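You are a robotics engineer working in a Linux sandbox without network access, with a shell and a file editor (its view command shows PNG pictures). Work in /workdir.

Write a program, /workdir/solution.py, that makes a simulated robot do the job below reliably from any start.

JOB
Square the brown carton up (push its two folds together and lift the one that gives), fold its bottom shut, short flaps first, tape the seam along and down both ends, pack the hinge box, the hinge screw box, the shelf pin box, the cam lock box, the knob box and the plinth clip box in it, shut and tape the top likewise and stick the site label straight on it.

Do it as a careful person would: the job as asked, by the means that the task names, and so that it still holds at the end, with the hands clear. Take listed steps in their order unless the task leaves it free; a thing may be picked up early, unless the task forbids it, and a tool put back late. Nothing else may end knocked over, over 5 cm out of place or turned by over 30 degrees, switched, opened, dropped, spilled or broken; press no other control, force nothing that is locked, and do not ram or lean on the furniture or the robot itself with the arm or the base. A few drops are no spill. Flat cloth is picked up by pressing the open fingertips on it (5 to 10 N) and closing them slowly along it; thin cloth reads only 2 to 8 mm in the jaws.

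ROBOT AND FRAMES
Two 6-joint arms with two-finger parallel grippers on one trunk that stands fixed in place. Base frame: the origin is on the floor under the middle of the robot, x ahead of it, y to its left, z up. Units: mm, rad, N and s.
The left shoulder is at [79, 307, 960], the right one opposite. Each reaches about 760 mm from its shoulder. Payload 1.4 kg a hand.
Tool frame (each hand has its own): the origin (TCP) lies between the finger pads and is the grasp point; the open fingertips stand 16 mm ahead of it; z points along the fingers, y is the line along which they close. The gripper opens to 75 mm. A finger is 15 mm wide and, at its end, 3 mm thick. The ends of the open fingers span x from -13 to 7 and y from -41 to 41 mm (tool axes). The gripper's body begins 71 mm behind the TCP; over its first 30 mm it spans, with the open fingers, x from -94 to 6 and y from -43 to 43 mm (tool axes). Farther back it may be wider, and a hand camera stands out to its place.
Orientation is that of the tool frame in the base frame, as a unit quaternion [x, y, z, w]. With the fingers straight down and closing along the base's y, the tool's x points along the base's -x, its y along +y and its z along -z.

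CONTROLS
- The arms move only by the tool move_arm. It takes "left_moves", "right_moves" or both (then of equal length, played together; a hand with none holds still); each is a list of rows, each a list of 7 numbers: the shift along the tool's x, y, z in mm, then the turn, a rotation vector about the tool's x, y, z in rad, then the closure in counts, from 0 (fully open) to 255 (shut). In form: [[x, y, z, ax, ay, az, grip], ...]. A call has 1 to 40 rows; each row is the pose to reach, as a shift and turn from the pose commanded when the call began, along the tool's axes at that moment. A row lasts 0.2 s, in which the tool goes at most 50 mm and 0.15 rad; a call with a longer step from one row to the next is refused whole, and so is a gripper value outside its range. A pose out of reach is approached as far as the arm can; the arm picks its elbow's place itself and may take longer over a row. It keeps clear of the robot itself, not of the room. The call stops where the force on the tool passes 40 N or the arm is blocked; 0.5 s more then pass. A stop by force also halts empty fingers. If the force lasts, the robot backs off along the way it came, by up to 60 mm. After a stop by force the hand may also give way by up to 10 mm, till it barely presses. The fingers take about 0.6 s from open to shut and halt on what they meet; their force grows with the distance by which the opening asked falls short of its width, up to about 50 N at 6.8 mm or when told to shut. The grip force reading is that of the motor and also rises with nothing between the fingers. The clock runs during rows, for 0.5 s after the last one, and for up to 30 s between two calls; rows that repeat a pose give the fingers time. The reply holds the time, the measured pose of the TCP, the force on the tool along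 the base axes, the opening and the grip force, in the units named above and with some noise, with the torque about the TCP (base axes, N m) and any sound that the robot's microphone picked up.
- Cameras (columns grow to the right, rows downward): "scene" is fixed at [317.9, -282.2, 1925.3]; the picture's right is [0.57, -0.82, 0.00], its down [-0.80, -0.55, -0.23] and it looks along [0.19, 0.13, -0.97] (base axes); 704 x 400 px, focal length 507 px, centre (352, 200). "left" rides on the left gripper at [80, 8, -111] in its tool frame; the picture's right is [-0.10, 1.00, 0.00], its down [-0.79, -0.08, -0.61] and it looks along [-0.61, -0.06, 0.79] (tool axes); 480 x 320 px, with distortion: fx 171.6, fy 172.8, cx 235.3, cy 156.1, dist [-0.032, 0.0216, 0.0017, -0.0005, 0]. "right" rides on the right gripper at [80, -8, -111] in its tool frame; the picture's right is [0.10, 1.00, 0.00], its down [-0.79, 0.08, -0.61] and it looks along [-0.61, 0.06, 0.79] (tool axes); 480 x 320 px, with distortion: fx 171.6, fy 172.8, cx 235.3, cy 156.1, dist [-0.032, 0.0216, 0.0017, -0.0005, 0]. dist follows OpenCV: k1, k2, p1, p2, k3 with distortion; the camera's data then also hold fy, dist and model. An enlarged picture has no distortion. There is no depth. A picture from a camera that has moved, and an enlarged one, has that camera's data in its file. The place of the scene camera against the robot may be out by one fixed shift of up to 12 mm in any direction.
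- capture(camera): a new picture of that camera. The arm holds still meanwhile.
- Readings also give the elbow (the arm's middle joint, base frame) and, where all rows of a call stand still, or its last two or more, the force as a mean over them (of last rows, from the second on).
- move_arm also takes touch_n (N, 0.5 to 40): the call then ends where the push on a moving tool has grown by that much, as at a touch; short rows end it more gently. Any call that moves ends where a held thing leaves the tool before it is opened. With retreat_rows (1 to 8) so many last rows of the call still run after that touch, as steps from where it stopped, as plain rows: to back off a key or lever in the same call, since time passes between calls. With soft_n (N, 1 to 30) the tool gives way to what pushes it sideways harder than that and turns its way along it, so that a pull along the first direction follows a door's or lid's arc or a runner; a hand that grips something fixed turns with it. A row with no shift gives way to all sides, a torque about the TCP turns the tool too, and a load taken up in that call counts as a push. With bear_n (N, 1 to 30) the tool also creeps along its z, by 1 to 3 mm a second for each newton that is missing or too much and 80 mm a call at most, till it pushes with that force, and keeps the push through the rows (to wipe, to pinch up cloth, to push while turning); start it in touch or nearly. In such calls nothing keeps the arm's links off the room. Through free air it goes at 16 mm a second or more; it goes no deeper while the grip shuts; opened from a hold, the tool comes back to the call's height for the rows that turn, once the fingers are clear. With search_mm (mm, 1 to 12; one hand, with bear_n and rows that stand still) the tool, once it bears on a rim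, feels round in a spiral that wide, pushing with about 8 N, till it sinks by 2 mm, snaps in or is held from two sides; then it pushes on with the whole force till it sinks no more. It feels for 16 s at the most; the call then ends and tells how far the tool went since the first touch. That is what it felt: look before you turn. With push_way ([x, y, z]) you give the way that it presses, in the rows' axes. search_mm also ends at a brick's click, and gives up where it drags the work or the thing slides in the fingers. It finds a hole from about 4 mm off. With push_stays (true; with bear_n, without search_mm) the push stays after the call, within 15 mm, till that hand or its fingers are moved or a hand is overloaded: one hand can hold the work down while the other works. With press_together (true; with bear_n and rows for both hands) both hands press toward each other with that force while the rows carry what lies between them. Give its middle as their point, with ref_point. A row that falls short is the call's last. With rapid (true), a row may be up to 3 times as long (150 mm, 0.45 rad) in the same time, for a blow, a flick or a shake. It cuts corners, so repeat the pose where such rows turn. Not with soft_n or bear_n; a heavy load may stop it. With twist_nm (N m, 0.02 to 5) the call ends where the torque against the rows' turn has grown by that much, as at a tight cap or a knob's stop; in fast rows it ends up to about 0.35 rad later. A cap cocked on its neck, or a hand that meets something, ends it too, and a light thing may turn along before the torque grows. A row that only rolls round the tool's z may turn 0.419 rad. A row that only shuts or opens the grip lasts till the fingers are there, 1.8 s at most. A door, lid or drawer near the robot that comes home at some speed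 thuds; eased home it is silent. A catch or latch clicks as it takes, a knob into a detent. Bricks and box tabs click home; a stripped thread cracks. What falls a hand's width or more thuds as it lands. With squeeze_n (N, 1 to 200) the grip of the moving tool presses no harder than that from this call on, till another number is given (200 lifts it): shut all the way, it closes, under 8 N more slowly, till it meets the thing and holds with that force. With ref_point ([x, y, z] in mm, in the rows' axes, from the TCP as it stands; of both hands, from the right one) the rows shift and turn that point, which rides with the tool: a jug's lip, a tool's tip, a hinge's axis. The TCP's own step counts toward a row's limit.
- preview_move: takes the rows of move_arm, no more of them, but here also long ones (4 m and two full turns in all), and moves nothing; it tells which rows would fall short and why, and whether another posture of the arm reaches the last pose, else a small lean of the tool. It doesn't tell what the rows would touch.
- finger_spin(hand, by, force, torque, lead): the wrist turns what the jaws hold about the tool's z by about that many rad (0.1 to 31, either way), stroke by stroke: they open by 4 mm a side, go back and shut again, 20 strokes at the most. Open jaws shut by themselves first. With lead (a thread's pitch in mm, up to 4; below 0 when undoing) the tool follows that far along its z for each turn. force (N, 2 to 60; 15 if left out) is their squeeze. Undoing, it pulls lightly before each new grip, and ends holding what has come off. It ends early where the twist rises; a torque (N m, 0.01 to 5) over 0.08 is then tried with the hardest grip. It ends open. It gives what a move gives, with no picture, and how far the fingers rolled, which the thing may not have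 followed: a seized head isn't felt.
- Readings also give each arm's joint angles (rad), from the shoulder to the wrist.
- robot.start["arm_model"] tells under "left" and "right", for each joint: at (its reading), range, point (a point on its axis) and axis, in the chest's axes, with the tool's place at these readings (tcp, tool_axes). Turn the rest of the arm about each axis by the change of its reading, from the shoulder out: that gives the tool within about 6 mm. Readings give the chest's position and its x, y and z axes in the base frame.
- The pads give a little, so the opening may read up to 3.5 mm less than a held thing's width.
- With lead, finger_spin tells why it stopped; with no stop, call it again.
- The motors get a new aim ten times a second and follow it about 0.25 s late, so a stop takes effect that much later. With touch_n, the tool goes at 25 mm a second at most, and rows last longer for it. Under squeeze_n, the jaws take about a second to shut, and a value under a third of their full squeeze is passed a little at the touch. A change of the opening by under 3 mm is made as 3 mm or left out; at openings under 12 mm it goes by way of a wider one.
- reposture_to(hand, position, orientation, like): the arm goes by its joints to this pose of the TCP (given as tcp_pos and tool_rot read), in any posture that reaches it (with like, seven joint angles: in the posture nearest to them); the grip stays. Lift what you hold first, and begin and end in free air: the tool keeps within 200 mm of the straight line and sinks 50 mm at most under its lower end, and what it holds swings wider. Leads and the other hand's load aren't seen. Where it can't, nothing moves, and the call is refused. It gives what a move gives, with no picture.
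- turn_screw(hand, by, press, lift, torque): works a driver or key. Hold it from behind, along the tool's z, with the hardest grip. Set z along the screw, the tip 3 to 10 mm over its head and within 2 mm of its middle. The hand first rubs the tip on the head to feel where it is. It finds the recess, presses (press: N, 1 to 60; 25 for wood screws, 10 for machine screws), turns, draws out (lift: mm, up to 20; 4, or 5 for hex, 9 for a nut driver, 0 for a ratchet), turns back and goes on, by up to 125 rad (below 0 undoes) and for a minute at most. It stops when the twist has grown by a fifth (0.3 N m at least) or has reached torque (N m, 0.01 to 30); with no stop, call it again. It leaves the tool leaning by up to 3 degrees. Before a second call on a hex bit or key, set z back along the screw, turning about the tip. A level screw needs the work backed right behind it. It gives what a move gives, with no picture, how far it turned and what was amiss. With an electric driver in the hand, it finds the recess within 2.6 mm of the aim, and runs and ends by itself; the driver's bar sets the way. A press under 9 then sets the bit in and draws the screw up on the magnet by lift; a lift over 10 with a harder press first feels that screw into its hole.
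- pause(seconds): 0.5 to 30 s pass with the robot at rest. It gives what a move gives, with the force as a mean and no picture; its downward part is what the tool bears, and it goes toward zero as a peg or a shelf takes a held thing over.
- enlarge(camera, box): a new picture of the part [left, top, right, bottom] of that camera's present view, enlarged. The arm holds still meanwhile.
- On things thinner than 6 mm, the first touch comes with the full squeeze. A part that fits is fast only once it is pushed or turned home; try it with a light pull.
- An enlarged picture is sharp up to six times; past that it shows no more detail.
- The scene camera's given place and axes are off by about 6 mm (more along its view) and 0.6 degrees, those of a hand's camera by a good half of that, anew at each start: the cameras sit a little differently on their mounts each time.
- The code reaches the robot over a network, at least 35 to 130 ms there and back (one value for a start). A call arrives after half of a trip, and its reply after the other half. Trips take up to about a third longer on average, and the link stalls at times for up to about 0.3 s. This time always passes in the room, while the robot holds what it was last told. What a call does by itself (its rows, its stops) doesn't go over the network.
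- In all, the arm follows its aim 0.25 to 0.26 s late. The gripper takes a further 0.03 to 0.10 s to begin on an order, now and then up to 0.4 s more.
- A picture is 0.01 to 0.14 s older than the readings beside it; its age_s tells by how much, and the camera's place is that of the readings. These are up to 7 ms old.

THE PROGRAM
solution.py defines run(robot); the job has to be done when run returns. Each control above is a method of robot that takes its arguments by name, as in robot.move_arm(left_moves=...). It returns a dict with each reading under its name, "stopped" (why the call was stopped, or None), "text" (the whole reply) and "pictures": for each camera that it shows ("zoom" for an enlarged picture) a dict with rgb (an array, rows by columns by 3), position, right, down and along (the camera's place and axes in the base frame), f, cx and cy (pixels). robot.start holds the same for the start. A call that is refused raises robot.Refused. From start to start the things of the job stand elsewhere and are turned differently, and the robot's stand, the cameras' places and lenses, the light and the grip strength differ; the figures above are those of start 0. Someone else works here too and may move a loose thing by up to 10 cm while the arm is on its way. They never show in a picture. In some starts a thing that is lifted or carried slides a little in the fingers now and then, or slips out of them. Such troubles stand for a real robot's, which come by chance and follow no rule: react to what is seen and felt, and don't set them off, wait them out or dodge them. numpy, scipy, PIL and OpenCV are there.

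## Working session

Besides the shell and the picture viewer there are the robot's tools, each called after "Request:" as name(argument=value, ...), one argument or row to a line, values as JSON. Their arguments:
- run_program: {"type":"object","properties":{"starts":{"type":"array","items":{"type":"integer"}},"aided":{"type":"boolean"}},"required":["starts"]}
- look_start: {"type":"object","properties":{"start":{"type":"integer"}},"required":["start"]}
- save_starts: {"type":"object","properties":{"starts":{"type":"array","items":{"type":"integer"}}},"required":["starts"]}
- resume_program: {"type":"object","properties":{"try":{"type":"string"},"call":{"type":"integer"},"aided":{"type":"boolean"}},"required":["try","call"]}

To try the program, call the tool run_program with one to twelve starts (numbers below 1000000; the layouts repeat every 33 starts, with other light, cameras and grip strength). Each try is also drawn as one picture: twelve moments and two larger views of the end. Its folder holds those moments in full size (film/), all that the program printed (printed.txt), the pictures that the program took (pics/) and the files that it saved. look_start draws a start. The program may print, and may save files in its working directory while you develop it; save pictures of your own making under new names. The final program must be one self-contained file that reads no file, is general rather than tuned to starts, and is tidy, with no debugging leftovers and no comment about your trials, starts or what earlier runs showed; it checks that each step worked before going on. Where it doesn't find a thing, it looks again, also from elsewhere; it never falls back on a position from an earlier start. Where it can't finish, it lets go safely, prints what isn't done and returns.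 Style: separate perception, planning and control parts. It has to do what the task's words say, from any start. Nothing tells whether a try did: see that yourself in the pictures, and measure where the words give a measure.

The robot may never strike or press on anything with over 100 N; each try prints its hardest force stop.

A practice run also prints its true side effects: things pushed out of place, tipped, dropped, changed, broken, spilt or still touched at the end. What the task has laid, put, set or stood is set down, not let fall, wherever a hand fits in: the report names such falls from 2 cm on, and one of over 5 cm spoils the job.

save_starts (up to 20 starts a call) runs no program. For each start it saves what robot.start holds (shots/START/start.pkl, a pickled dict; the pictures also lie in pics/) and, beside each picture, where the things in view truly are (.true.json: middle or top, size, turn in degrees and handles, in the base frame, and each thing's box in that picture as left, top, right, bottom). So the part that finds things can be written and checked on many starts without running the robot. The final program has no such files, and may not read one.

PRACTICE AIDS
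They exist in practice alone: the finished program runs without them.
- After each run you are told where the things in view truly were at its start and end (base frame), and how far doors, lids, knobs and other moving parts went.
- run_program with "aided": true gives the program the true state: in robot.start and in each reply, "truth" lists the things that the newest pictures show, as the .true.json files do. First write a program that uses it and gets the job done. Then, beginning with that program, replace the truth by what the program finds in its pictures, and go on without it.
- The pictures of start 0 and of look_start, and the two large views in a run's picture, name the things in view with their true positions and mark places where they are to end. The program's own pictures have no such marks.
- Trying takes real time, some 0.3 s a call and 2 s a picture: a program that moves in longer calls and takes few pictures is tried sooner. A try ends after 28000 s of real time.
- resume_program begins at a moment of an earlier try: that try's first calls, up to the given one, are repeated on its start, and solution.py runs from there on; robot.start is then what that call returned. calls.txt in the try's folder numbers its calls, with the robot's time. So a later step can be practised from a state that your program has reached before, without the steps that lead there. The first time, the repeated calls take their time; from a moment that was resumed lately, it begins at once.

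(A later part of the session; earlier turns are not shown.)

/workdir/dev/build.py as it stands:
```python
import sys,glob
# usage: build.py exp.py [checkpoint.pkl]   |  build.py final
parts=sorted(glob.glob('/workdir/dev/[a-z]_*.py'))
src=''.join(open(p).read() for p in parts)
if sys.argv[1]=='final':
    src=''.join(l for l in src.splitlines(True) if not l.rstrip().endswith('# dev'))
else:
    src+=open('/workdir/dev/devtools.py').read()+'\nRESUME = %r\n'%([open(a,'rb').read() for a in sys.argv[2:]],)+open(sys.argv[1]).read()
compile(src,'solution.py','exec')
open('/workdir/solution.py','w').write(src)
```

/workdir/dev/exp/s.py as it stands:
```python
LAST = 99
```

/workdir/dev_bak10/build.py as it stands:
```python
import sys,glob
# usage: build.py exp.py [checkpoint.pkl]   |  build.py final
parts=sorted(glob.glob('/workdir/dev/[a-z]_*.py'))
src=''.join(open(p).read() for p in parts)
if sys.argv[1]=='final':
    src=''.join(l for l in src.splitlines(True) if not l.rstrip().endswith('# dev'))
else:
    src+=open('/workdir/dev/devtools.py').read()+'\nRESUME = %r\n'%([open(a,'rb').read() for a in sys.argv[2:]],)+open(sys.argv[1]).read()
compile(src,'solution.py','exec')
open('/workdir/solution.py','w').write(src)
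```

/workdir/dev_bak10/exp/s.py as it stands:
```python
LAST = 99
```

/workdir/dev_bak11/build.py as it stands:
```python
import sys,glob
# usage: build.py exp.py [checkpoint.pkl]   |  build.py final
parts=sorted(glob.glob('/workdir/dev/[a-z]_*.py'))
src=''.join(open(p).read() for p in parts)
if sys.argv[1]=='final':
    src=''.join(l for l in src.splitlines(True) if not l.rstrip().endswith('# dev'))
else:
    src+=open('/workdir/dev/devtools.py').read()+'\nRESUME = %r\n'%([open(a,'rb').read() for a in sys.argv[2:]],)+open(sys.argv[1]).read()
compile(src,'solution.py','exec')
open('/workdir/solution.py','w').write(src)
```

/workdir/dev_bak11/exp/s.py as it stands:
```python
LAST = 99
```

```bash
cd /workdir/dev; python3 build.py exp/s.py ../runs/131_start138/cp_15.pkl; sed -n 252,300p ../runs/131_start138/log.txt | cut -c1-200
```

```text
== checkpoint 15 call 471 t748 -> bend_short_flaps
plan RightFlap(68) 1.00 LeftFlap(35 -85) 1.00
[476]  saw carton by srl [0.29, 0.88] at 480,-300/22 moved 0,-2/-0.4 spread 93 flaps -1,0,0,1
plan Straddle(73) 1.00
[479] bent | r tip 506,-380,870 lag 12,-9,17 push -3,3,-1 g2.5
[480] right flap | l tip 437,-186,807 lag -2,10,-8 push 2,-5,-3 g0.0 | r tip 485,-346,825 lag 21,-5,24 push 0,1,-8 g50.2
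    truth: carton 561,-270,792 yaw -68.0 tilt 90, bw 92, lbf 90, lw 88, rtf 103, rw 88
[482] braced | l tip 437,-186,807 lag -2,10,-8 push 2,-5,-2 g0.0 | r tip 512,-402,819 lag 6,5,38 push 1,0,-12 g52.5
    truth: carton 561,-270,792 yaw -68.0 tilt 90, bw 92, lbf 90, lw 88, rbf 90, rtf 103
[485] left flap | l tip 464,-248,802 lag 23,-30,63 push 1,-1,-7 g0.0 | r tip 511,-402,817 lag 1,12,36 push 1,-1,-11 g52.8
    truth: carton 561,-270,792 yaw -68.0 tilt 90, bbf 90, fbf 90, lbf 90, ltf 125, lw 88, rbf 90, rtf 103
[491]  saw carton by srl [0.34, 0.85] at 484,-304/21 moved 4,-4/-1.1 spread 93 flaps 65,60,2,0
[491]  saw carton by srl [0.32, 0.85] at 483,-304/21 moved 3,-5/-1.4 spread 93 flaps 59,8,0,0
[491]  saw carton by srl [0.32, 0.87] at 484,-305/21 moved 4,-5/-1.1 spread 93 flaps 5,63,1,0
[491]  saw carton by srl [0.3, 0.88] at 484,-305/21 moved 4,-5/-1.1 spread 93 flaps 5,7,1,0
    truth: carton 561,-270,792 yaw -68.0 tilt 90, bw 92, lbf 90, ltf 70, lw 88, rtf 62
TROUBLE 491 a flap did not stay bent
    truth: carton 561,-270,792 yaw -68.0 tilt 90, lbf 90, ltf 70, lw 88, rbf 90, rtf 62
[500]  saw carton by srl [0.31, 0.89] at 483,-304/22 moved -1,1/0.7 spread 93 flaps 15,18,0,0
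[500]  saw carton by srl [0.3, 0.74] at 483,-304/22 moved -1,1/0.7 spread 93 flaps 8,8,0,50
[500]  saw carton by srl [0.31, 0.77] at 483,-304/22 moved -1,1/0.7 spread 93 flaps 2,18,51,0
[500]  saw carton by srl [0.31, 0.65] at 483,-304/22 moved -1,1/0.8 spread 93 flaps 7,8,40,50
[500]  saw carton by srl [0.37, 0.92] at 483,-304/22 moved -1,1/0.7 spread 93 flaps 8,55,-1,0
[500]  saw carton by srl [0.34, 0.75] at 483,-304/22 moved -1,1/0.7 spread 93 flaps 8,11,0,50
[500]  saw carton by srl [0.35, 0.79] at 483,-304/22 moved -1,1/0.8 spread 93 flaps 2,57,64,0
[500]  saw carton by srl [0.33, 0.67] at 483,-304/22 moved -1,1/0.7 spread 93 flaps 7,56,65,51
[500]  saw carton by srl [0.36, 0.89] at 483,-304/22 moved -1,1/0.7 spread 93 flaps 54,34,-1,0
[500]  saw carton by srl [0.32, 0.74] at 483,-304/22 moved -1,1/0.7 spread 93 flaps 9,8,0,44
[500]  saw carton by srl [0.34, 0.77] at 483,-304/22 moved -1,1/0.8 spread 93 flaps 6,17,46,0
[500]  saw carton by srl [0.33, 0.64] at 483,-304/22 moved -1,1/0.8 spread 93 flaps 7,8,51,45
[500]  saw carton by srl [0.4, 0.91] at 483,-304/22 moved -1,1/0.7 spread 93 flaps 53,55,-1,0
[500]  saw carton by srl [0.35, 0.75] at 483,-304/22 moved -1,1/0.7 spread 93 flaps 10,11,0,49
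[500]  saw carton by srl [0.36, 0.78] at 483,-304/22 moved -1,1/0.8 spread 93 flaps 5,45,35,0
[500]  saw carton by srl [0.36, 0.77] at 483,-304/22 moved -1,1/0.8 spread 93 flaps 5,37,50,0
[500]  saw carton by srl [0.31, 0.89] at 483,-304/22 moved -1,1/0.7 spread 93 flaps 15,18,0,0
    truth: carton 561,-270,792 yaw -68.0 tilt 90, bw 92, ltf 70, lw 88, rtf 62
plan RightFlap(75) 1.00 LeftFlap(35 -85) 1.00
[505]  saw carton by srl [0.27, 0.81] at 483,-303/22 moved 0,1/0.1 spread 92 flaps 15,17,0,0
plan Straddle(73) 1.00
TROUBLE 508 the fingers missed the flap
    truth: carton 563,-273,792 yaw -68.0 tilt 90, fbf 90, lbf 90, ltf 70, lw 88, rtf 62
[517]  saw carton by srl [0.35, 0.9] at 486,-306/22 moved 3,-3/-0.4 spread 93 flaps 19,36,-1,0
[517]  saw carton by srl [0.33, 0.77] at 486,-306/22 moved 3,-3/-0.4 spread 93 flaps 9,35,-1,51
[517]  saw carton by srl [0.34, 0.79] at 486,-306/22 moved 3,-3/-0.3 spread 93 flaps 9,43,64,0
[517]  saw carton by srl [0.33, 0.68] at 486,-306/22 moved 3,-3/-0.3 spread 93 flaps 7,35,51,52
[517]  saw carton by srl [0.39, 0.9] at 486,-306/22 moved 3,-3/-0.4 spread 93 flaps 19,57,-1,0
[517]  saw carton by srl [0.35, 0.89] at 486,-307/22 moved 3,-3/-0.4 spread 93 flaps 14,9,-1,0
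[517]  saw carton by srl [0.36, 0.81] at 486,-306/22 moved 3,-3/-0.2 spread 93 flaps 7,58,69,0
[517]  saw carton by srl [0.35, 0.82] at 486,-306/22 moved 3,-3/-0.2 spread 93 flaps 12,58,69,0
```

Request:
resume_program(
  try="131_start138",
  call=471,
  aided=true,
)

```text
start 138: the program ran to its end; ended at 1049 s after 189 calls; force stops 0; side effects: none; picture: runs/132_start138/film.png
truly, at the start (base frame, mm): brown carton middle [459.0, -214.0, 742.0], turned -100.0 degrees; hinge box middle [340.0, 280.0, 758.0], turned -74.0 degrees; brown carton inside top [415.0, -207.0, 828.0], turned -100.0 degrees; hinge screw box middle [466.0, 149.0, 756.0], turned -168.0 degrees; shelf pin box middle [394.0, 94.0, 754.0], turned 2.0 degrees; cam lock box middle [480.0, 8.0, 757.0], turned 107.0 degrees; knob box middle [643.0, 168.0, 759.0], turned 159.0 degrees; plinth clip box middle [318.0, 106.0, 757.0], turned 102.0 degrees; site label middle [610.0, 3.0, 815.0], turned -55.0 degrees; brown carton left bottom flap middle [376.0, -164.0, 749.0], turned to 0.0 degrees (shut 90.0, open 0.0); brown carton front bottom flap middle [366.0, -198.0, 742.0], turned to 0.0 degrees (shut 90.0, open 0.0); brown carton left wall middle [465.0, -180.0, 749.0], turned to 2.0 degrees (shut 90.0, open 0.0); brown carton back bottom flap middle [338.0, -366.0, 752.0], turned to 0.0 degrees (shut 90.0, open 0.0); brown carton back wall middle [430.0, -382.0, 752.0], turned to 178.0 degrees (shut 90.0, open 0.0); label feeder middle [631.0, 18.0, 777.0], turned -55.0 degrees; brown carton left top flap middle [553.0, -195.0, 749.0], turned to 0.0 degrees (shut 90.0, open 0.0)
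truly, at the end (base frame, mm): brown carton middle [562.0, -271.0, 792.0], turned -68.0 degrees; hinge box middle [482.0, -383.0, 765.0], turned -159.0 degrees; brown carton inside top [482.0, -304.0, 748.0], turned -68.0 degrees; hinge screw box middle [546.0, -364.0, 763.0], turned -159.0 degrees; shelf pin box middle [455.0, -311.0, 757.0], turned 24.0 degrees; cam lock box middle [508.0, -293.0, 762.0], turned 24.0 degrees; knob box middle [516.0, -310.0, 799.0], turned 24.0 degrees; plinth clip box middle [457.0, -322.0, 795.0], turned 20.0 degrees; site label middle [451.0, -322.0, 845.0], turned -159.0 degrees
truly, parts that move: brown carton left bottom flap turns from 90 (shut) to 0 (open) degrees: 0 at the start, 0 to 164.6 on the way, 89.7 at the end; brown carton front bottom flap turns from 90 (shut) to 0 (open) degrees: 0 at the start, -1.1 to 90.3 on the way, 90 at the end; brown carton left wall turns from 90 (shut) to 0 (open) degrees: 2 at the start, 2 to 135 on the way, 89.5 at the end; brown carton back bottom flap turns from 90 (shut) to 0 (open) degrees: 0 at the start, -4.9 to 90.3 on the way, 90 at the end; brown carton back wall turns from 90 (shut) to 0 (open) degrees: 178 at the start, 45 to 178 on the way, 90.5 at the end; brown carton left top flap turns from 90 (shut) to 0 (open) degrees: 0 at the start, -1.5 to 163.5 on the way, 89.9 at the end; brown carton front top flap turns from 90 (shut) to 0 (open) degrees: 0 at the start, -2.4 to 90.3 on the way, 90.2 at the end; brown carton back top flap turns from 90 (shut) to 0 (open) degrees: 0 at the start, -0.9 to 90.3 on the way, 90.2 at the end
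The carton is packed, taped and labelled.
```

```bash
cd /workdir/dev; grep -n "short flaps\|TROUBLE" ../runs/132_start138/log.txt; cat exp/inj.py exp/i2.py; ls exp; grep -n -B8 -A6 "did not close" ../runs/131_start133/log.txt ../runs/131_start138/log.txt | cut -c1-220
```

```text
14:   short flaps 65,60 -> 65,60
LAST = 18
def _once(cls, name, when, count=1):
    old = getattr(cls, name); state = [count]
    def new(self, *a, **k):
        if state[0] and when(self, *a, **k):
            state[0] -= 1; raise Trouble('INJECTED in ' + name)
        return old(self, *a, **k)
    setattr(cls, name, new)
def _inside(name): 
    f = sys._getframe()
    while f:
        if f.f_code.co_name == name: return True
        f = f.f_back
_once(Rig, 'travel', lambda s, *a, **k: _inside('hand_over'), 2)
_once(Rig, 'travel', lambda s, *a, **k: _inside('shut') and not _inside('clasp'), 1)
LAST = 6
def _inside(name):
    f = sys._getframe()
    while f:
        if f.f_code.co_name == name: return True
        f = f.f_back
_old = RightFlap.pushing; _n = [1]
def _pushing(self):
    if _n[0] and _inside('bend_right_flap'):
        _n[0] -= 1; return _old(self)[:5]
    return _old(self)
RightFlap.pushing = _pushing
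a.py
b.py
body.py
i2.py
inj.py
k2.py
l1.py
l2.py
n.py
rf.py
s.py
snap.py
../runs/131_start133/log.txt-169-[340]  saw hinge screw box by sl [0.63, 1.0] at 253,112/18 moved -1,-2/0.2
../runs/131_start133/log.txt-170-[340]  saw hinge screw box by sl [0.51, 0.72] at 255,106/19 moved 0,-8/0.5
../runs/131_start133/log.txt-171-[343] lifted | l tip 253,112,817 lag 1,1,-5 push 0,0,2 g45.4
../runs/131_start133/log.txt-172-[348]  saw hinge screw box by sl [0.64, 1.0] at 360,-1/24 moved 0,-1/-0.6
../runs/131_start133/log.txt-173-[348]  saw hinge screw box by sl [0.52, 0.63] at 361,-8/24 moved 1,-8/-1.3
../runs/131_start133/log.txt-174-plan BoxGrasp(55 20 0) 1.00
../runs/131_start133/log.txt-175-[353]  saw hinge screw box by srl [0.55, 1.0] at 361,1/26 moved 1,2/1.3
../runs/131_start133/log.txt-176-[353]  saw hinge screw box by srl [0.46, 0.71] at 358,7/25 moved -2,8/0.6
../runs/131_start133/log.txt:177:TROUBLE 356 the fingers did not close on the hinge screw box as they should
../runs/131_start133/log.txt-178-    truth: carton 592,-238,792 yaw -70.0 tilt 90, bbf 90, bw 92, lbf 90, lw 88
../runs/131_start133/log.txt-179-[363]  saw hinge screw box by srl [-0.2, 0.0, np.float64(30.0)] at 361,1/26 moved 0,0/0.0
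../runs/131_start133/log.txt-180-[363]  saw hinge screw box by srl [-0.16, 0.0, np.float64(30.0)] at 361,1/26 moved 0,0/0.0
../runs/131_start133/log.txt-181-[366]  saw hinge screw box by srl [0.49, 1.0] at 387,-85/19 moved 26,-86/-7.1
../runs/131_start133/log.txt-182-[366]  saw hinge screw box by srl [0.43, 0.5] at 387,-85/32 moved 27,-87/6.4
../runs/131_start133/log.txt-183-plan BoxGrasp(55 20 0) 1.00
--
../runs/131_start138/log.txt-193-[361]  saw cam lock box by sl [0.56, 0.91] at 479,11/17 moved -2,0/0.6
../runs/131_start138/log.txt-194-[361]  saw cam lock box by sl [0.46, 0.52] at 481,6/19 moved 1,-6/2.6
../runs/131_start138/log.txt-195-[364] lifted | l tip 477,13,811 lag -4,3,-10 push 0,0,2 g49.5
../runs/131_start138/log.txt-196-[369]  saw cam lock box by sl [0.54, 1.0] at 389,0/-0 moved -1,0/-0.4
../runs/131_start138/log.txt-197-[369]  saw cam lock box by sl [0.45, 0.53] at 390,-6/3 moved 0,-6/3.3
../runs/131_start138/log.txt-198-plan BoxGrasp(84 20 0) 1.00
../runs/131_start138/log.txt-199-[374]  saw cam lock box by srl [0.51, 1.0] at 390,-1/0 moved 1,-1/0.5
../runs/131_start138/log.txt-200-[374]  saw cam lock box by srl [0.44, 0.59] at 390,5/-1 moved 1,5/-0.3
../runs/131_start138/log.txt:201:TROUBLE 377 the fingers did not close on the cam lock box as they should
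../runs/131_start138/log.txt-202-    truth: carton 558,-264,792 yaw -67.0 tilt 90, bbf 90, fbf 90, lbf 90, lw 88
../runs/131_start138/log.txt-203-[384]  saw cam lock box by srl [-0.1, 0.01, np.float64(30.0)] at 390,-8/-3 moved 0,-7/-3.5
../runs/131_start138/log.txt-204-[384]  saw cam lock box by srl [-0.05, 0.05, np.float64(10.2)] at 410,-20/25 moved 20,-19/25.2
../runs/131_start138/log.txt-205-[387]  saw cam lock box by srl [0.48, 0.91] at 479,-13/1 moved 88,-12/0.9
../runs/131_start138/log.txt-206-[387]  saw cam lock box by srl [0.41, 0.43] at 458,-2/-88 moved 68,-1/-87.8
../runs/131_start138/log.txt-207-plan BoxGrasp(72 20 0) 1.00
```

```bash
cd /workdir/dev; cp -r /workdir/dev /workdir/dev_bak12; python3 build.py exp/s.py; df -h /workdir | tail -1
```

```text
/dev/vda        252G   23G   59G  28% /
```

Request:
run_program(
  starts=[140,141,142,143,144,145,146,147],
  aided=true,
)

```text
start 140: the program ran to its end; ended at 1052 s after 678 calls; force stops 0; side effects: none; picture: runs/133_start140/film.png
truly, at the start (base frame, mm): brown carton middle [458.0, -141.0, 742.0], turned -69.0 degrees; hinge box middle [373.0, 278.0, 758.0], turned 46.0 degrees; brown carton inside top [417.0, -157.0, 828.0], turned -69.0 degrees; hinge screw box middle [375.0, 152.0, 756.0], turned 43.0 degrees; shelf pin box middle [346.0, 41.0, 754.0], turned -177.0 degrees; cam lock box middle [499.0, 262.0, 757.0], turned 135.0 degrees; knob box middle [540.0, 157.0, 759.0], turned -104.0 degrees; plinth clip box middle [502.0, 60.0, 757.0], turned -76.0 degrees; site label middle [648.0, 104.0, 815.0], turned -82.0 degrees; brown carton left bottom flap middle [362.0, -140.0, 749.0], turned to 0.0 degrees (shut 90.0, open 0.0); brown carton front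 bottom flap middle [371.0, -175.0, 742.0], turned to 0.0 degrees (shut 90.0, open 0.0); brown carton left wall middle [446.0, -108.0, 749.0], turned to 2.0 degrees (shut 90.0, open 0.0); brown carton back bottom flap middle [431.0, -333.0, 752.0], turned to 0.0 degrees (shut 90.0, open 0.0); brown carton left top flap middle [530.0, -76.0, 749.0], turned to 0.0 degrees (shut 90.0, open 0.0); brown carton front top flap middle [546.0, -108.0, 742.0], turned to 0.0 degrees (shut 90.0, open 0.0); brown carton back wall middle [519.0, -300.0, 752.0], turned to 178.0 degrees (shut 90.0, open 0.0)
truly, at the end (base frame, mm): brown carton middle [564.0, -273.0, 792.0], turned -70.0 degrees; hinge box middle [477.0, -379.0, 765.0], turned 20.0 degrees; brown carton inside top [483.0, -303.0, 748.0], turned -70.0 degrees; hinge screw box middle [541.0, -368.0, 763.0], turned 19.0 degrees; shelf pin box middle [451.0, -308.0, 759.0], turned 23.0 degrees; cam lock box middle [508.0, -293.0, 762.0], turned 21.0 degrees; knob box middle [453.0, -324.0, 799.0], turned -160.0 degrees; plinth clip box middle [514.0, -312.0, 797.0], turned -158.0 degrees; site label middle [454.0, -319.0, 845.0], turned -159.0 degrees
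truly, parts that move: brown carton left bottom flap turns from 90 (shut) to 0 (open) degrees: 0 at the start, 0 to 165.3 on the way, 89.7 at the end; brown carton front bottom flap turns from 90 (shut) to 0 (open) degrees: 0 at the start, -1.5 to 90.3 on the way, 90 at the end; brown carton left wall turns from 90 (shut) to 0 (open) degrees: 2 at the start, 2 to 135 on the way, 89.6 at the end; brown carton back bottom flap turns from 90 (shut) to 0 (open) degrees: 0 at the start, -1.9 to 90.3 on the way, 90 at the end; brown carton left top flap turns from 90 (shut) to 0 (open) degrees: 0 at the start, -1.4 to 164.3 on the way, 89.9 at the end; brown carton front top flap turns from 90 (shut) to 0 (open) degrees: 0 at the start, -2.9 to 90.3 on the way, 90.2 at the end; brown carton back wall turns from 90 (shut) to 0 (open) degrees: 178 at the start, 45 to 178 on the way, 90.4 at the end; brown carton right bottom flap turns from 90 (shut) to 0 (open) degrees: -0 at the start, -0 to 167.9 on the way, 89.7 at the end
Trying again, since the fingers did not close on the cam lock box as they should.
The carton is packed, taped and labelled.

start 141: the program ran to its end; ended at 1053 s after 689 calls; force stops 0; side effects: none; picture: runs/133_start141/film.png
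truly, at the start (base frame, mm): brown carton middle [442.0, -228.0, 742.0], turned -89.0 degrees; hinge box middle [271.0, 116.0, 758.0], turned -73.0 degrees; brown carton inside top [397.0, -228.0, 828.0], turned -89.0 degrees; hinge screw box middle [285.0, -12.0, 756.0], turned -115.0 degrees; shelf pin box middle [494.0, 142.0, 754.0], turned -174.0 degrees; cam lock box middle [344.0, 218.0, 757.0], turned 39.0 degrees; knob box middle [385.0, 34.0, 759.0], turned -104.0 degrees; plinth clip box middle [427.0, -55.0, 757.0], turned 93.0 degrees; site label middle [541.0, 4.0, 815.0], turned -92.0 degrees; brown carton left bottom flap middle [351.0, -194.0, 749.0], turned to 0.0 degrees (shut 90.0, open 0.0); brown carton front bottom flap middle [348.0, -229.0, 742.0], turned to 0.0 degrees (shut 90.0, open 0.0); brown carton left wall middle [441.0, -192.0, 749.0], turned to 2.0 degrees (shut 90.0, open 0.0); brown carton back bottom flap middle [351.0, -399.0, 752.0], turned to 0.0 degrees (shut 90.0, open 0.0); brown carton left top flap middle [531.0, -191.0, 749.0], turned to 0.0 degrees (shut 90.0, open 0.0); brown carton front top flap middle [536.0, -226.0, 742.0], turned to 0.0 degrees (shut 90.0, open 0.0); brown carton back wall middle [445.0, -397.0, 752.0], turned to 178.0 degrees (shut 90.0, open 0.0)
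truly, at the end (base frame, mm): brown carton middle [543.0, -272.0, 792.0], turned -65.0 degrees; hinge box middle [466.0, -383.0, 765.0], turned 24.0 degrees; hinge screw box middle [531.0, -363.0, 763.0], turned -155.0 degrees; shelf pin box middle [437.0, -317.0, 759.0], turned -151.0 degrees; cam lock box middle [489.0, -295.0, 762.0], turned 28.0 degrees; knob box middle [436.0, -330.0, 799.0], turned -155.0 degrees; plinth clip box middle [493.0, -312.0, 802.0], turned -66.0 degrees; site label middle [434.0, -328.0, 845.0], turned -155.0 degrees; brown carton back wall middle [385.0, -345.0, 792.0], turned to 90.5 degrees (shut 90.0, open 0.0)
truly, parts that move: brown carton left bottom flap turns from 90 (shut) to 0 (open) degrees: 0 at the start, 0 to 165.1 on the way, 89.7 at the end; brown carton front bottom flap turns from 90 (shut) to 0 (open) degrees: 0 at the start, -1.5 to 90.3 on the way, 90 at the end; brown carton left wall turns from 90 (shut) to 0 (open) degrees: 2 at the start, 2 to 135 on the way, 89.5 at the end; brown carton back bottom flap turns from 90 (shut) to 0 (open) degrees: 0 at the start, -4.2 to 90.3 on the way, 90 at the end; brown carton left top flap turns from 90 (shut) to 0 (open) degrees: 0 at the start, -1.5 to 164.3 on the way, 90 at the end; brown carton front top flap turns from 90 (shut) to 0 (open) degrees: 0 at the start, -2 to 90.3 on the way, 90.2 at the end; brown carton back wall turns from 90 (shut) to 0 (open) degrees: 178 at the start, 45 to 178 on the way, 90.5 at the end; brown carton back top flap turns from 90 (shut) to 0 (open) degrees: 0 at the start, 0 to 90.3 on the way, 90.2 at the end
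Trying again, since the fingers did not close on the plinth clip box as they should.
The carton is packed, taped and labelled.

start 142: the program ran to its end; ended at 1023 s after 657 calls; force stops 0; side effects: none; picture: runs/133_start142/film.png
truly, at the start (base frame, mm): brown carton middle [495.0, -270.0, 742.0], turned -90.0 degrees; hinge box middle [407.0, 81.0, 758.0], turned -171.0 degrees; brown carton inside top [450.0, -270.0, 828.0], turned -90.0 degrees; hinge screw box middle [382.0, -9.0, 756.0], turned -92.0 degrees; shelf pin box middle [344.0, -81.0, 754.0], turned -53.0 degrees; cam lock box middle [517.0, 96.0, 757.0], turned -121.0 degrees; knob box middle [492.0, -9.0, 759.0], turned -92.0 degrees; plinth clip box middle [492.0, -88.0, 757.0], turned -89.0 degrees; site label middle [615.0, -25.0, 815.0], turned -90.0 degrees; brown carton left bottom flap middle [405.0, -235.0, 749.0], turned to 0.0 degrees (shut 90.0, open 0.0); brown carton front bottom flap middle [401.0, -270.0, 742.0], turned to 0.0 degrees (shut 90.0, open 0.0); brown carton left wall middle [495.0, -235.0, 749.0], turned to 2.0 degrees (shut 90.0, open 0.0); brown carton back bottom flap middle [401.0, -440.0, 752.0], turned to 0.0 degrees (shut 90.0, open 0.0); brown carton back wall middle [495.0, -440.0, 752.0], turned to 178.0 degrees (shut 90.0, open 0.0); brown carton left top flap middle [585.0, -235.0, 749.0], turned to 0.0 degrees (shut 90.0, open 0.0); brown carton front top flap middle [589.0, -270.0, 742.0], turned to 0.0 degrees (shut 90.0, open 0.0)
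truly, at the end (base frame, mm): brown carton middle [555.0, -280.0, 792.0], turned -66.0 degrees; hinge box middle [478.0, -388.0, 765.0], turned 24.0 degrees; hinge screw box middle [541.0, -369.0, 763.0], turned -155.0 degrees; shelf pin box middle [450.0, -321.0, 759.0], turned -154.0 degrees; cam lock box middle [502.0, -298.0, 762.0], turned -154.0 degrees; knob box middle [446.0, -337.0, 799.0], turned -156.0 degrees; plinth clip box middle [508.0, -316.0, 797.0], turned -154.0 degrees; site label middle [442.0, -338.0, 845.0], turned -156.0 degrees; brown carton back wall middle [397.0, -353.0, 792.0], turned to 90.6 degrees (shut 90.0, open 0.0)
truly, parts that move: brown carton left bottom flap turns from 90 (shut) to 0 (open) degrees: 0 at the start, 0 to 161.9 on the way, 89.7 at the end; brown carton front bottom flap turns from 90 (shut) to 0 (open) degrees: 0 at the start, -2.5 to 90.3 on the way, 90 at the end; brown carton left wall turns from 90 (shut) to 0 (open) degrees: 2 at the start, 2 to 135 on the way, 89.4 at the end; brown carton back bottom flap turns from 90 (shut) to 0 (open) degrees: 0 at the start, -4.2 to 90.3 on the way, 90 at the end; brown carton back wall turns from 90 (shut) to 0 (open) degrees: 178 at the start, 45 to 178 on the way, 90.6 at the end; brown carton left top flap turns from 90 (shut) to 0 (open) degrees: 0 at the start, -1.3 to 159.6 on the way, 89.9 at the end; brown carton front top flap turns from 90 (shut) to 0 (open) degrees: 0 at the start, -1.8 to 90.3 on the way, 90.2 at the end; brown carton back top flap turns from 90 (shut) to 0 (open) degrees: 0 at the start, 0 to 90.3 on the way, 90.2 at the end
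Trying again, since stopped in row 6 (right hand): the held thing left the tool; the commanded pose is now the measured one.
Trying again, since the knob box is not where it was.
The carton is packed, taped and labelled.

start 143: the program ran to its end; ended at 1078 s after 686 calls; force stops 1, the hardest at 40 N; side effects: none; picture: runs/133_start143/film.png
truly, at the start (base frame, mm): brown carton middle [468.0, -124.0, 742.0], turned -77.0 degrees; hinge box middle [343.0, 317.0, 758.0], turned -158.0 degrees; brown carton inside top [424.0, -133.0, 828.0], turned -77.0 degrees; hinge screw box middle [368.0, 219.0, 756.0], turned -72.0 degrees; shelf pin box middle [297.0, 101.0, 754.0], turned -90.0 degrees; cam lock box middle [467.0, 202.0, 757.0], turned -28.0 degrees; knob box middle [518.0, 332.0, 759.0], turned 1.0 degrees; plinth clip box middle [416.0, 58.0, 757.0], turned 125.0 degrees; site label middle [562.0, 189.0, 815.0], turned -89.0 degrees; brown carton left bottom flap middle [372.0, -109.0, 749.0], turned to 0.0 degrees (shut 90.0, open 0.0); brown carton front bottom flap middle [376.0, -144.0, 742.0], turned to 0.0 degrees (shut 90.0, open 0.0); label feeder middle [588.0, 189.0, 777.0], turned -89.0 degrees; brown carton left wall middle [460.0, -89.0, 749.0], turned to 2.0 degrees (shut 90.0, open 0.0); brown carton back bottom flap middle [414.0, -310.0, 752.0], turned to 0.0 degrees (shut 90.0, open 0.0); brown carton left top flap middle [548.0, -70.0, 749.0], turned to 0.0 degrees (shut 90.0, open 0.0); brown carton front top flap middle [559.0, -103.0, 742.0], turned to 0.0 degrees (shut 90.0, open 0.0)
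truly, at the end (base frame, mm): brown carton middle [572.0, -281.0, 792.0], turned -69.0 degrees; hinge box middle [491.0, -393.0, 765.0], turned -159.0 degrees; brown carton inside top [491.0, -312.0, 748.0], turned -69.0 degrees; hinge screw box middle [553.0, -372.0, 763.0], turned -160.0 degrees; shelf pin box middle [465.0, -317.0, 757.0], turned -160.0 degrees; cam lock box middle [528.0, -320.0, 799.0], turned 21.0 degrees; knob box middle [515.0, -302.0, 764.0], turned -158.0 degrees; plinth clip box middle [462.0, -330.0, 795.0], turned 21.0 degrees; site label middle [456.0, -332.0, 845.0], turned -160.0 degrees
truly, parts that move: brown carton left bottom flap turns from 90 (shut) to 0 (open) degrees: 0 at the start, 0 to 164.9 on the way, 89.7 at the end; brown carton front bottom flap turns from 90 (shut) to 0 (open) degrees: 0 at the start, -1.5 to 90.3 on the way, 90 at the end; brown carton left wall turns from 90 (shut) to 0 (open) degrees: 2 at the start, 2 to 135 on the way, 89.4 at the end; brown carton back bottom flap turns from 90 (shut) to 0 (open) degrees: 0 at the start, -1.5 to 90.3 on the way, 90 at the end; brown carton left top flap turns from 90 (shut) to 0 (open) degrees: 0 at the start, -1.5 to 163.2 on the way, 89.9 at the end; brown carton front top flap turns from 90 (shut) to 0 (open) degrees: 0 at the start, -1.9 to 90.3 on the way, 90.2 at the end; brown carton back wall turns from 90 (shut) to 0 (open) degrees: 178 at the start, 45 to 178 on the way, 90.6 at the end; brown carton right bottom flap turns from 90 (shut) to 0 (open) degrees: -0 at the start, -0 to 167 on the way, 89.8 at the end
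Trying again, since stopped in row 7 (right hand): the force on the tool passed its limit at 40 N (the readings are from after the stop); the commanded pose is now the measured one.
Trying again, since the carton is not where it was.
Trying again, since stopped in row 1 (left hand): the held thing left the tool; the commanded pose is now the measured one.
The carton is packed, taped and labelled.

start 144: the program ran to its end; ended at 1085 s after 693 calls; force stops 0; side effects: none; picture: runs/133_start144/film.png
truly, at the start (base frame, mm): brown carton middle [507.0, -183.0, 742.0], turned -64.0 degrees; hinge box middle [573.0, 121.0, 758.0], turned 58.0 degrees; brown carton inside top [467.0, -203.0, 828.0], turned -64.0 degrees; hinge screw box middle [445.0, 152.0, 756.0], turned 109.0 degrees; shelf pin box middle [409.0, 41.0, 754.0], turned -112.0 degrees; cam lock box middle [467.0, 262.0, 757.0], turned -78.0 degrees; knob box middle [531.0, 6.0, 759.0], turned 102.0 degrees; plinth clip box middle [650.0, 257.0, 757.0], turned 68.0 degrees; site label middle [727.0, -18.0, 815.0], turned -58.0 degrees; brown carton left bottom flap middle [411.0, -191.0, 749.0], turned to 0.0 degrees (shut 90.0, open 0.0); brown carton front bottom flap middle [423.0, -225.0, 742.0], turned to 0.0 degrees (shut 90.0, open 0.0); brown carton left wall middle [492.0, -152.0, 749.0], turned to 2.0 degrees (shut 90.0, open 0.0); brown carton back bottom flap middle [498.0, -377.0, 752.0], turned to 0.0 degrees (shut 90.0, open 0.0); brown carton left top flap middle [572.0, -112.0, 749.0], turned to 0.0 degrees (shut 90.0, open 0.0); brown carton front top flap middle [591.0, -142.0, 742.0], turned to 0.0 degrees (shut 90.0, open 0.0); brown carton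 right bottom flap middle [517.0, -407.0, 745.0], turned to -0.0 degrees (shut 90.0, open 0.0)
truly, at the end (base frame, mm): brown carton middle [563.0, -269.0, 792.0], turned -67.0 degrees; hinge box middle [481.0, -379.0, 765.0], turned 21.0 degrees; brown carton inside top [483.0, -303.0, 748.0], turned -67.0 degrees; hinge screw box middle [546.0, -361.0, 763.0], turned 22.0 degrees; shelf pin box middle [455.0, -311.0, 757.0], turned -155.0 degrees; cam lock box middle [509.0, -292.0, 762.0], turned -157.0 degrees; knob box middle [455.0, -322.0, 798.0], turned 21.0 degrees; plinth clip box middle [516.0, -311.0, 797.0], turned 25.0 degrees; site label middle [445.0, -312.0, 845.0], turned 19.0 degrees
truly, parts that move: brown carton left bottom flap turns from 90 (shut) to 0 (open) degrees: 0 at the start, 0 to 162.6 on the way, 89.7 at the end; brown carton front bottom flap turns from 90 (shut) to 0 (open) degrees: 0 at the start, -2.1 to 90.3 on the way, 90 at the end; brown carton left wall turns from 90 (shut) to 0 (open) degrees: 2 at the start, 2 to 135 on the way, 89.6 at the end; brown carton back bottom flap turns from 90 (shut) to 0 (open) degrees: 0 at the start, -4.9 to 90.3 on the way, 90 at the end; brown carton left top flap turns from 90 (shut) to 0 (open) degrees: 0 at the start, -1.4 to 162.9 on the way, 89.9 at the end; brown carton front top flap turns from 90 (shut) to 0 (open) degrees: 0 at the start, -1.6 to 90.3 on the way, 90.2 at the end; brown carton right bottom flap turns from 90 (shut) to 0 (open) degrees: -0 at the start, -0 to 167.2 on the way, 89.7 at the end; brown carton back wall turns from 90 (shut) to 0 (open) degrees: 178 at the start, 45 to 178 on the way, 90.4 at the end
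Trying again, since the carton is not to be seen.
The carton is packed, taped and labelled.

start 145: the program ran to its end; ended at 1041 s after 640 calls; force stops 0; side effects: none; picture: runs/133_start145/film.png
truly, at the start (base frame, mm): brown carton middle [395.0, -220.0, 742.0], turned -90.0 degrees; hinge box middle [438.0, 201.0, 758.0], turned 6.0 degrees; brown carton inside top [350.0, -220.0, 828.0], turned -90.0 degrees; hinge screw box middle [255.0, 36.0, 756.0], turned -116.0 degrees; shelf pin box middle [282.0, -38.0, 754.0], turned -89.0 degrees; cam lock box middle [386.0, 72.0, 757.0], turned 141.0 degrees; knob box middle [291.0, 173.0, 759.0], turned -16.0 degrees; plinth clip box middle [392.0, -38.0, 757.0], turned -89.0 degrees; site label middle [515.0, 25.0, 815.0], turned -90.0 degrees; brown carton left bottom flap middle [305.0, -185.0, 749.0], turned to 0.0 degrees (shut 90.0, open 0.0); brown carton front bottom flap middle [301.0, -220.0, 742.0], turned to 0.0 degrees (shut 90.0, open 0.0); brown carton left wall middle [395.0, -185.0, 749.0], turned to 2.0 degrees (shut 90.0, open 0.0); brown carton left top flap middle [485.0, -185.0, 749.0], turned to 0.0 degrees (shut 90.0, open 0.0); brown carton back bottom flap middle [301.0, -390.0, 752.0], turned to 0.0 degrees (shut 90.0, open 0.0); brown carton front top flap middle [489.0, -220.0, 742.0], turned to 0.0 degrees (shut 90.0, open 0.0); label feeder middle [541.0, 25.0, 777.0], turned -90.0 degrees
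truly, at the end (base frame, mm): brown carton middle [565.0, -263.0, 792.0], turned -67.0 degrees; hinge box middle [484.0, -374.0, 765.0], turned -158.0 degrees; brown carton inside top [485.0, -298.0, 748.0], turned -67.0 degrees; hinge screw box middle [549.0, -355.0, 763.0], turned 23.0 degrees; shelf pin box middle [458.0, -305.0, 757.0], turned -156.0 degrees; cam lock box middle [511.0, -286.0, 762.0], turned 24.0 degrees; knob box middle [457.0, -317.0, 798.0], turned -158.0 degrees; plinth clip box middle [518.0, -303.0, 797.0], turned -156.0 degrees; site label middle [452.0, -318.0, 845.0], turned -157.0 degrees
truly, parts that move: brown carton left bottom flap turns from 90 (shut) to 0 (open) degrees: 0 at the start, 0 to 163.9 on the way, 89.7 at the end; brown carton front bottom flap turns from 90 (shut) to 0 (open) degrees: 0 at the start, -1.2 to 90.3 on the way, 90 at the end; brown carton left wall turns from 90 (shut) to 0 (open) degrees: 2 at the start, 2 to 135 on the way, 89.6 at the end; brown carton left top flap turns from 90 (shut) to 0 (open) degrees: 0 at the start, -1.4 to 163.9 on the way, 89.9 at the end; brown carton back bottom flap turns from 90 (shut) to 0 (open) degrees: 0 at the start, -3.9 to 90.3 on the way, 90 at the end; brown carton front top flap turns from 90 (shut) to 0 (open) degrees: 0 at the start, -2.5 to 90.3 on the way, 90.2 at the end; brown carton back wall turns from 90 (shut) to 0 (open) degrees: 178 at the start, 45 to 178 on the way, 90.4 at the end; brown carton back top flap turns from 90 (shut) to 0 (open) degrees: 0 at the start, -0.1 to 90.3 on the way, 90.2 at the end
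The carton is packed, taped and labelled.

start 146: the program ran to its end; ended at 1088 s after 682 calls; force stops 0; side effects: none; picture: runs/133_start146/film.png
truly, at the start (base frame, mm): brown carton middle [543.0, -229.0, 742.0], turned -100.0 degrees; hinge box middle [550.0, 87.0, 758.0], turned 39.0 degrees; brown carton inside top [499.0, -221.0, 828.0], turned -100.0 degrees; hinge screw box middle [407.0, -43.0, 756.0], turned -27.0 degrees; shelf pin box middle [427.0, 45.0, 754.0], turned -85.0 degrees; cam lock box middle [732.0, 103.0, 757.0], turned -158.0 degrees; knob box middle [546.0, -20.0, 759.0], turned 63.0 degrees; plinth clip box middle [458.0, 199.0, 757.0], turned -160.0 degrees; site label middle [691.0, -26.0, 815.0], turned -105.0 degrees; brown carton left bottom flap middle [461.0, -178.0, 749.0], turned to 0.0 degrees (shut 90.0, open 0.0); brown carton front bottom flap middle [451.0, -212.0, 742.0], turned to 0.0 degrees (shut 90.0, open 0.0); brown carton back bottom flap middle [420.0, -379.0, 752.0], turned to 0.0 degrees (shut 90.0, open 0.0); brown carton left wall middle [550.0, -195.0, 749.0], turned to 2.0 degrees (shut 90.0, open 0.0); brown carton back wall middle [512.0, -396.0, 752.0], turned to 178.0 degrees (shut 90.0, open 0.0); brown carton left top flap middle [638.0, -211.0, 749.0], turned to 0.0 degrees (shut 90.0, open 0.0); brown carton front top flap middle [636.0, -246.0, 742.0], turned to 0.0 degrees (shut 90.0, open 0.0)
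truly, at the end (base frame, mm): brown carton middle [566.0, -304.0, 792.0], turned -67.0 degrees; hinge box middle [455.0, -368.0, 801.0], turned 24.0 degrees; hinge screw box middle [487.0, -419.0, 763.0], turned -158.0 degrees; shelf pin box middle [545.0, -404.0, 761.0], turned -157.0 degrees; knob box middle [453.0, -348.0, 764.0], turned 26.0 degrees; plinth clip box middle [513.0, -333.0, 762.0], turned -155.0 degrees; site label middle [454.0, -356.0, 845.0], turned -157.0 degrees
truly, parts that move: brown carton left bottom flap turns from 90 (shut) to 0 (open) degrees: 0 at the start, 0 to 165.9 on the way, 89.7 at the end; brown carton front bottom flap turns from 90 (shut) to 0 (open) degrees: 0 at the start, -1.5 to 90.3 on the way, 90 at the end; brown carton back bottom flap turns from 90 (shut) to 0 (open) degrees: 0 at the start, -4.5 to 90.3 on the way, 90 at the end; brown carton left wall turns from 90 (shut) to 0 (open) degrees: 2 at the start, 2 to 135 on the way, 89.6 at the end; brown carton back wall turns from 90 (shut) to 0 (open) degrees: 178 at the start, 45 to 178 on the way, 90.4 at the end; brown carton left top flap turns from 90 (shut) to 0 (open) degrees: 0 at the start, -1.5 to 164.5 on the way, 89.9 at the end; brown carton front top flap turns from 90 (shut) to 0 (open) degrees: 0 at the start, -1.9 to 90.3 on the way, 90.2 at the end; brown carton back top flap turns from 90 (shut) to 0 (open) degrees: 0 at the start, -1.5 to 90.3 on the way, 90.2 at the end
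Trying again, since a box is not where it was.
Trying again, since stopped in row 6 (left hand): the held thing left the tool; the commanded pose is now the measured one.
The carton is packed, taped and labelled.

start 147: the program ran to its end; ended at 1022 s after 686 calls; force stops 0; side effects: none; picture: runs/133_start147/film.png
truly, at the start (base frame, mm): brown carton middle [445.0, -120.0, 742.0], turned -90.0 degrees; hinge box middle [309.0, 264.0, 758.0], turned 123.0 degrees; brown carton inside top [400.0, -120.0, 828.0], turned -90.0 degrees; hinge screw box middle [440.0, 311.0, 756.0], turned 75.0 degrees; shelf pin box middle [317.0, 40.0, 754.0], turned -16.0 degrees; cam lock box middle [345.0, 163.0, 757.0], turned -34.0 degrees; knob box middle [442.0, 141.0, 759.0], turned -92.0 degrees; plinth clip box middle [455.0, 44.0, 757.0], turned -126.0 degrees; site label middle [565.0, 125.0, 815.0], turned -90.0 degrees; brown carton front bottom flap middle [351.0, -120.0, 742.0], turned to 0.0 degrees (shut 90.0, open 0.0); brown carton left bottom flap middle [355.0, -85.0, 749.0], turned to 0.0 degrees (shut 90.0, open 0.0); brown carton left wall middle [445.0, -85.0, 749.0], turned to 2.0 degrees (shut 90.0, open 0.0); brown carton back bottom flap middle [351.0, -290.0, 752.0], turned to 0.0 degrees (shut 90.0, open 0.0); brown carton back wall middle [445.0, -290.0, 752.0], turned to 178.0 degrees (shut 90.0, open 0.0); brown carton left top flap middle [535.0, -85.0, 749.0], turned to 0.0 degrees (shut 90.0, open 0.0); brown carton front top flap middle [539.0, -120.0, 742.0], turned to 0.0 degrees (shut 90.0, open 0.0)
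truly, at the end (base frame, mm): brown carton middle [585.0, -261.0, 792.0], turned -68.0 degrees; hinge box middle [502.0, -371.0, 765.0], turned 21.0 degrees; brown carton inside top [505.0, -294.0, 748.0], turned -68.0 degrees; hinge screw box middle [565.0, -355.0, 763.0], turned 21.0 degrees; shelf pin box middle [476.0, -303.0, 759.0], turned -156.0 degrees; cam lock box middle [531.0, -283.0, 764.0], turned -156.0 degrees; knob box middle [478.0, -316.0, 799.0], turned -159.0 degrees; plinth clip box middle [537.0, -299.0, 798.0], turned -156.0 degrees; site label middle [472.0, -313.0, 845.0], turned -158.0 degrees
truly, parts that move: brown carton front bottom flap turns from 90 (shut) to 0 (open) degrees: 0 at the start, -1.5 to 90.3 on the way, 90 at the end; brown carton left bottom flap turns from 90 (shut) to 0 (open) degrees: 0 at the start, 0 to 166.6 on the way, 89.7 at the end; brown carton left wall turns from 90 (shut) to 0 (open) degrees: 2 at the start, 2 to 135 on the way, 89.5 at the end; brown carton back bottom flap turns from 90 (shut) to 0 (open) degrees: 0 at the start, -5.6 to 90.3 on the way, 90 at the end; brown carton back wall turns from 90 (shut) to 0 (open) degrees: 178 at the start, 45 to 178 on the way, 90.5 at the end; brown carton left top flap turns from 90 (shut) to 0 (open) degrees: 0 at the start, -1.5 to 164 on the way, 89.9 at the end; brown carton front top flap turns from 90 (shut) to 0 (open) degrees: 0 at the start, -2.7 to 90.3 on the way, 90.2 at the end; brown carton back top flap turns from 90 (shut) to 0 (open) degrees: 0 at the start, -0.2 to 90.3 on the way, 90.2 at the end
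Trying again, since the fingers did not close on the hinge screw box as they should.
The carton is packed, taped and labelled.
```

```bash
cd /workdir; grep -h "short flaps" runs/133_start*/log.txt | tr -s ' ' | tr '\n' ';'; echo; for r in 143 144 146; do echo == $r; grep -n -B6 -A4 "TROUBLE" runs/133_start$r/log.txt | cut -c1-230; done; grep -h "missing" runs/133_start141/log.txt runs/133_start146/log.txt
```

```text
 short flaps 66,85 -> 66,85; short flaps 68,65 -> 68,65; short flaps 66,84 -> 66,84; short flaps 65,59 -> 65,59; short flaps 67,84 -> 67,84; short flaps 68,65 -> 68,65; short flaps 66,85 -> 66,85; short flaps 63,62 -> 63,62; short flaps 67,84 -> 67,84; short flaps 65,60 -> 65,60; short flaps 67,85 -> 67,85; short flaps 68,65 -> 68,65; short flaps 67,90 -> 67,90; short flaps 64,62 -> 64,62; short flaps 66,84 -> 66,84; short flaps 65,60 -> 65,60;
== 143
8-== checkpoint 01 call 63 t100 -> square
9-plan Fork(56) 1.00 Anchor(55 22) 0.97
10-[68]  saw carton by srl [0.68, 0.91] at 479,-208/12 moved 0,0/0.1 spread 2 flaps 0,0,0,0
11-   flat 403.12 [ -42.4 -275.     7.7] [-36.3 128.   -0.7]
12-   span 15.93
13-   !! 81 stopped in row 7 (right hand): the force on the tool passed its limit at 40 N (the readings are from after the stop)
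14:TROUBLE 81 stopped in row 7 (right hand): the force on the tool passed its limit at 40 N (the readings are from after the stop); the commanded pose is now the measured one
15-    truth: carton 481,-165,742 yaw -77.0 tilt 0, bw 45, lw 135, rw 135
16-[87]  saw carton by sr [0.37, 0.7] at 457,-155/5 moved -15,22/-7.7 spread 93 flaps 0,0,0,1
17-[87]  saw carton by sr [0.27, 0.22] at 538,-216/4 moved 48,41/-8.6 spread 1 flaps 0,0,0,0
18-[87]  saw carton by sr [0.22, 0.11, np.float64(2.0)] at 491,-244/-14 moved 2,8/-26.3 spread 35 flaps 0,0,0,0
19-[87]  saw carton by sr [0.2, 0.08] at 483,-218/12 moved -2,20/-0.4 spread 40 flaps 0,0,0,0
20-[87]  saw carton by sr [0.22, 0.68] at 458,-157/5 moved -21,52/-7.3 spread 90 flaps 0,-1,0,0
21-[87]  saw carton by sr [0.38, 0.7] at 457,-155/5 moved -14,19/-7.6 spread 93 flaps 0,0,0,1
22-plan Fork(80) 1.00 Anchor(85 22) 0.86
23-[94]  saw carton by srl [0.37, 0.97] at 458,-169/5 moved 1,-14/-0.2 spread 85 flaps 0,-1,0,1
24:TROUBLE 94 the carton is not where it was
25-    truth: carton 465,-157,742 yaw -85.0 tilt 0, bw 96, lw 84
26-[101]  saw carton by srl [0.38, 0.79] at 458,-168/5 moved 0,1/0.1 spread 84 flaps 1,-1,0,1
27-[101]  saw carton by srl [0.38, 0.78] at 458,-168/5 moved -6,78/0.1 spread 84 flaps 1,0,0,1
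28-[101]  saw carton by srl [0.27, 0.7] at 458,-177/5 moved -5,64/0.1 spread 90 flaps 0,0,0,1
--
165-== checkpoint 13 call 316 t494 -> pack
166-plan BoxGrasp(84 20 0) 1.00
167-[320]  saw hinge box by srl [0.57, 1.0] at 335,317/112 moved -1,2/0.1
168-[320]  saw hinge box by srl [0.45, 0.59] at 329,315/112 moved -7,0/-0.0
169-[323] lifted | l tip 333,318,822 lag -3,1,-3 push 0,0,1 g48.8
170-   !! 324 stopped in row 1 (left hand): the held thing left the tool
171:TROUBLE 324 stopped in row 1 (left hand): the held thing left the tool; the commanded pose is now the measured one
172-    truth: carton 574,-278,792 yaw -69.0 tilt 90, fbf 90, lw 88, rw 88
173-[331]  saw hinge box by srl [0.57, 1.0] at 334,317/-71 moved -11,8/-5.6
174-[331]  saw hinge box by srl [0.45, 0.5] at 327,316/-71 moved -18,6/-5.6
175-[331]  saw hinge box by srl [0.37, 0.24] at 334,302/-71 moved -11,-8/-6.1
== 144
288-[534] lifted | r tip 451,-639,825 lag -10,-2,-24 push 0,0,0 g21.9
289-plan Stroke() 1.00
290-[539]  saw carton by sl [0.26, 0.52] at 487,-301/28 moved -4,4/6.0 spread 89 flaps 90,90,89,90
291-[541]  saw carton by sl [0.29, 0.44] at 491,-304/23 moved -1,1/0.3 spread 92 flaps 90,90,89,90
292-[543]  saw carton by sl [0.29, 0.44] at 491,-304/23 moved -1,1/0.4 spread 92 flaps 90,90,89,90
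293-[545]  saw carton by sl [0.29, 0.44] at 491,-304/23 moved -1,1/0.3 spread 92 flaps 90,90,89,90
294:TROUBLE 545 the carton is not to be seen
295-    truth: carton 563,-269,792 yaw -67.0 tilt 90, btf 90, bw 90, ftf 90, lbf 90, ltf 90, lw 90
296-[554]  saw tape gun by rl [0.5, 0.84] at 474,-598/38 moved 3,1/1.6
297-[560]  saw carton by srl [0.38, 0.84] at 492,-305/22 moved 0,0/-0.2 spread 92 flaps 90,90,53,55
298-[560]  saw carton by srl [0.4, 0.78] at 492,-305/22 moved 1,0/-0.1 spread 92 flaps 86,90,49,93
== 146
9-plan Fork(72) 1.00 Anchor(55 22) 0.97
10-[68]  saw carton by srl [0.71, 0.87] at 523,-312/-10 moved 0,0/0.1 spread 2 flaps 0,0,0,0
11-[70]  saw hinge box by s [0.04, 0.0, np.float64(30.0)] at 543,89/129 moved 0,0/0.0
12-[70]  saw hinge box by s [0.04, 0.0, np.float64(30.0)] at 543,89/129 moved 0,0/0.0
13-[71]  saw hinge box by s [0.46, 1.0] at 601,53/129 moved 58,-36/0.1
14-[71]  saw hinge box by s [0.51, 1.0] at 603,55/129 moved 60,-33/0.2
15:TROUBLE 71 a box is not where it was
16-    truth: carton 543,-229,742 yaw -100.0 tilt 0, bw 178, lw 2
17-[78]  saw carton by srl [0.72, 0.87] at 523,-311/-10 moved 0,0/-0.0 spread 2 flaps 0,0,0,0
18-[78]  saw carton by srl [0.72, 0.87] at 523,-311/-10 moved 0,0/-0.0 spread 2 flaps 0,0,0,0
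19-[78]  saw carton by srl [0.41, 0.87] at 523,-311/-10 moved -1,-5/-0.0 spread 2 flaps 0,0,0,0
--
234-   off [ 0.1  0.3 -0.5]
235-   missing False slot 450,-363,785 -66 ([454.0, -366.0, 801.0], 24.0, 3)
236-plan LeaningGrasp(39 20 20 15) 0.27
237-[447]  saw cam lock box by sl [0.49, 1.0] at 728,106/111 moved 2,0/-1.2
238-[447]  saw cam lock box by sl [0.41, 0.73, np.float64(2.3)] at 709,129/110 moved -17,24/-2.3
239-   !! 450 stopped in row 6 (left hand): the held thing left the tool
240:TROUBLE 450 stopped in row 6 (left hand): the held thing left the tool; the commanded pose is now the measured one
241-    truth: carton 563,-299,792 yaw -66.0 tilt 90, bw 92, rw 88
242-[456]  saw cam lock box by sl [0.47, 1.0] at 719,117/-50 moved -15,14/19.3
243-[456]  saw cam lock box by sl [0.4, 0.5] at 712,112/-51 moved -22,10/17.9
244-[456]  saw cam lock box by sl [0.29, 0.41] at 717,104/-50 moved -18,2/19.1
   missing True slot 465,-385,747 -65 ([466.0, -381.0, 765.0], 26.0, 0)
   missing False slot 518,-364,747 -65 ([528.0, -361.0, 763.0], -153.0, 0)
   missing False slot 434,-312,747 -65 ([440.0, -312.0, 760.0], -155.0, 3)
   missing False slot 484,-290,747 -65 ([488.0, -291.0, 763.0], 26.0, 3)
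   missing False slot 432,-333,782 -66 ([434.0, -331.0, 799.0], -156.0, 9)
   missing False slot 487,-309,780 -66 ([490.0, -310.0, 802.0], -64.0, 90)
   missing False slot 487,-415,748 -67 ([489.0, -417.0, 763.0], -157.0, 0)
   missing False slot 536,-398,748 -67 ([544.0, -401.0, 761.0], -156.0, 0)
   missing False slot 452,-341,748 -67 ([459.0, -344.0, 765.0], 23.0, 3)
   missing False slot 507,-330,748 -67 ([512.0, -331.0, 763.0], -156.0, 3)
   missing False slot 450,-363,785 -66 ([454.0, -366.0, 801.0], 24.0, 3)
   missing False slot 514,-335,781 -66 ([517.0, -337.0, 797.0], -156.0, 3)
```

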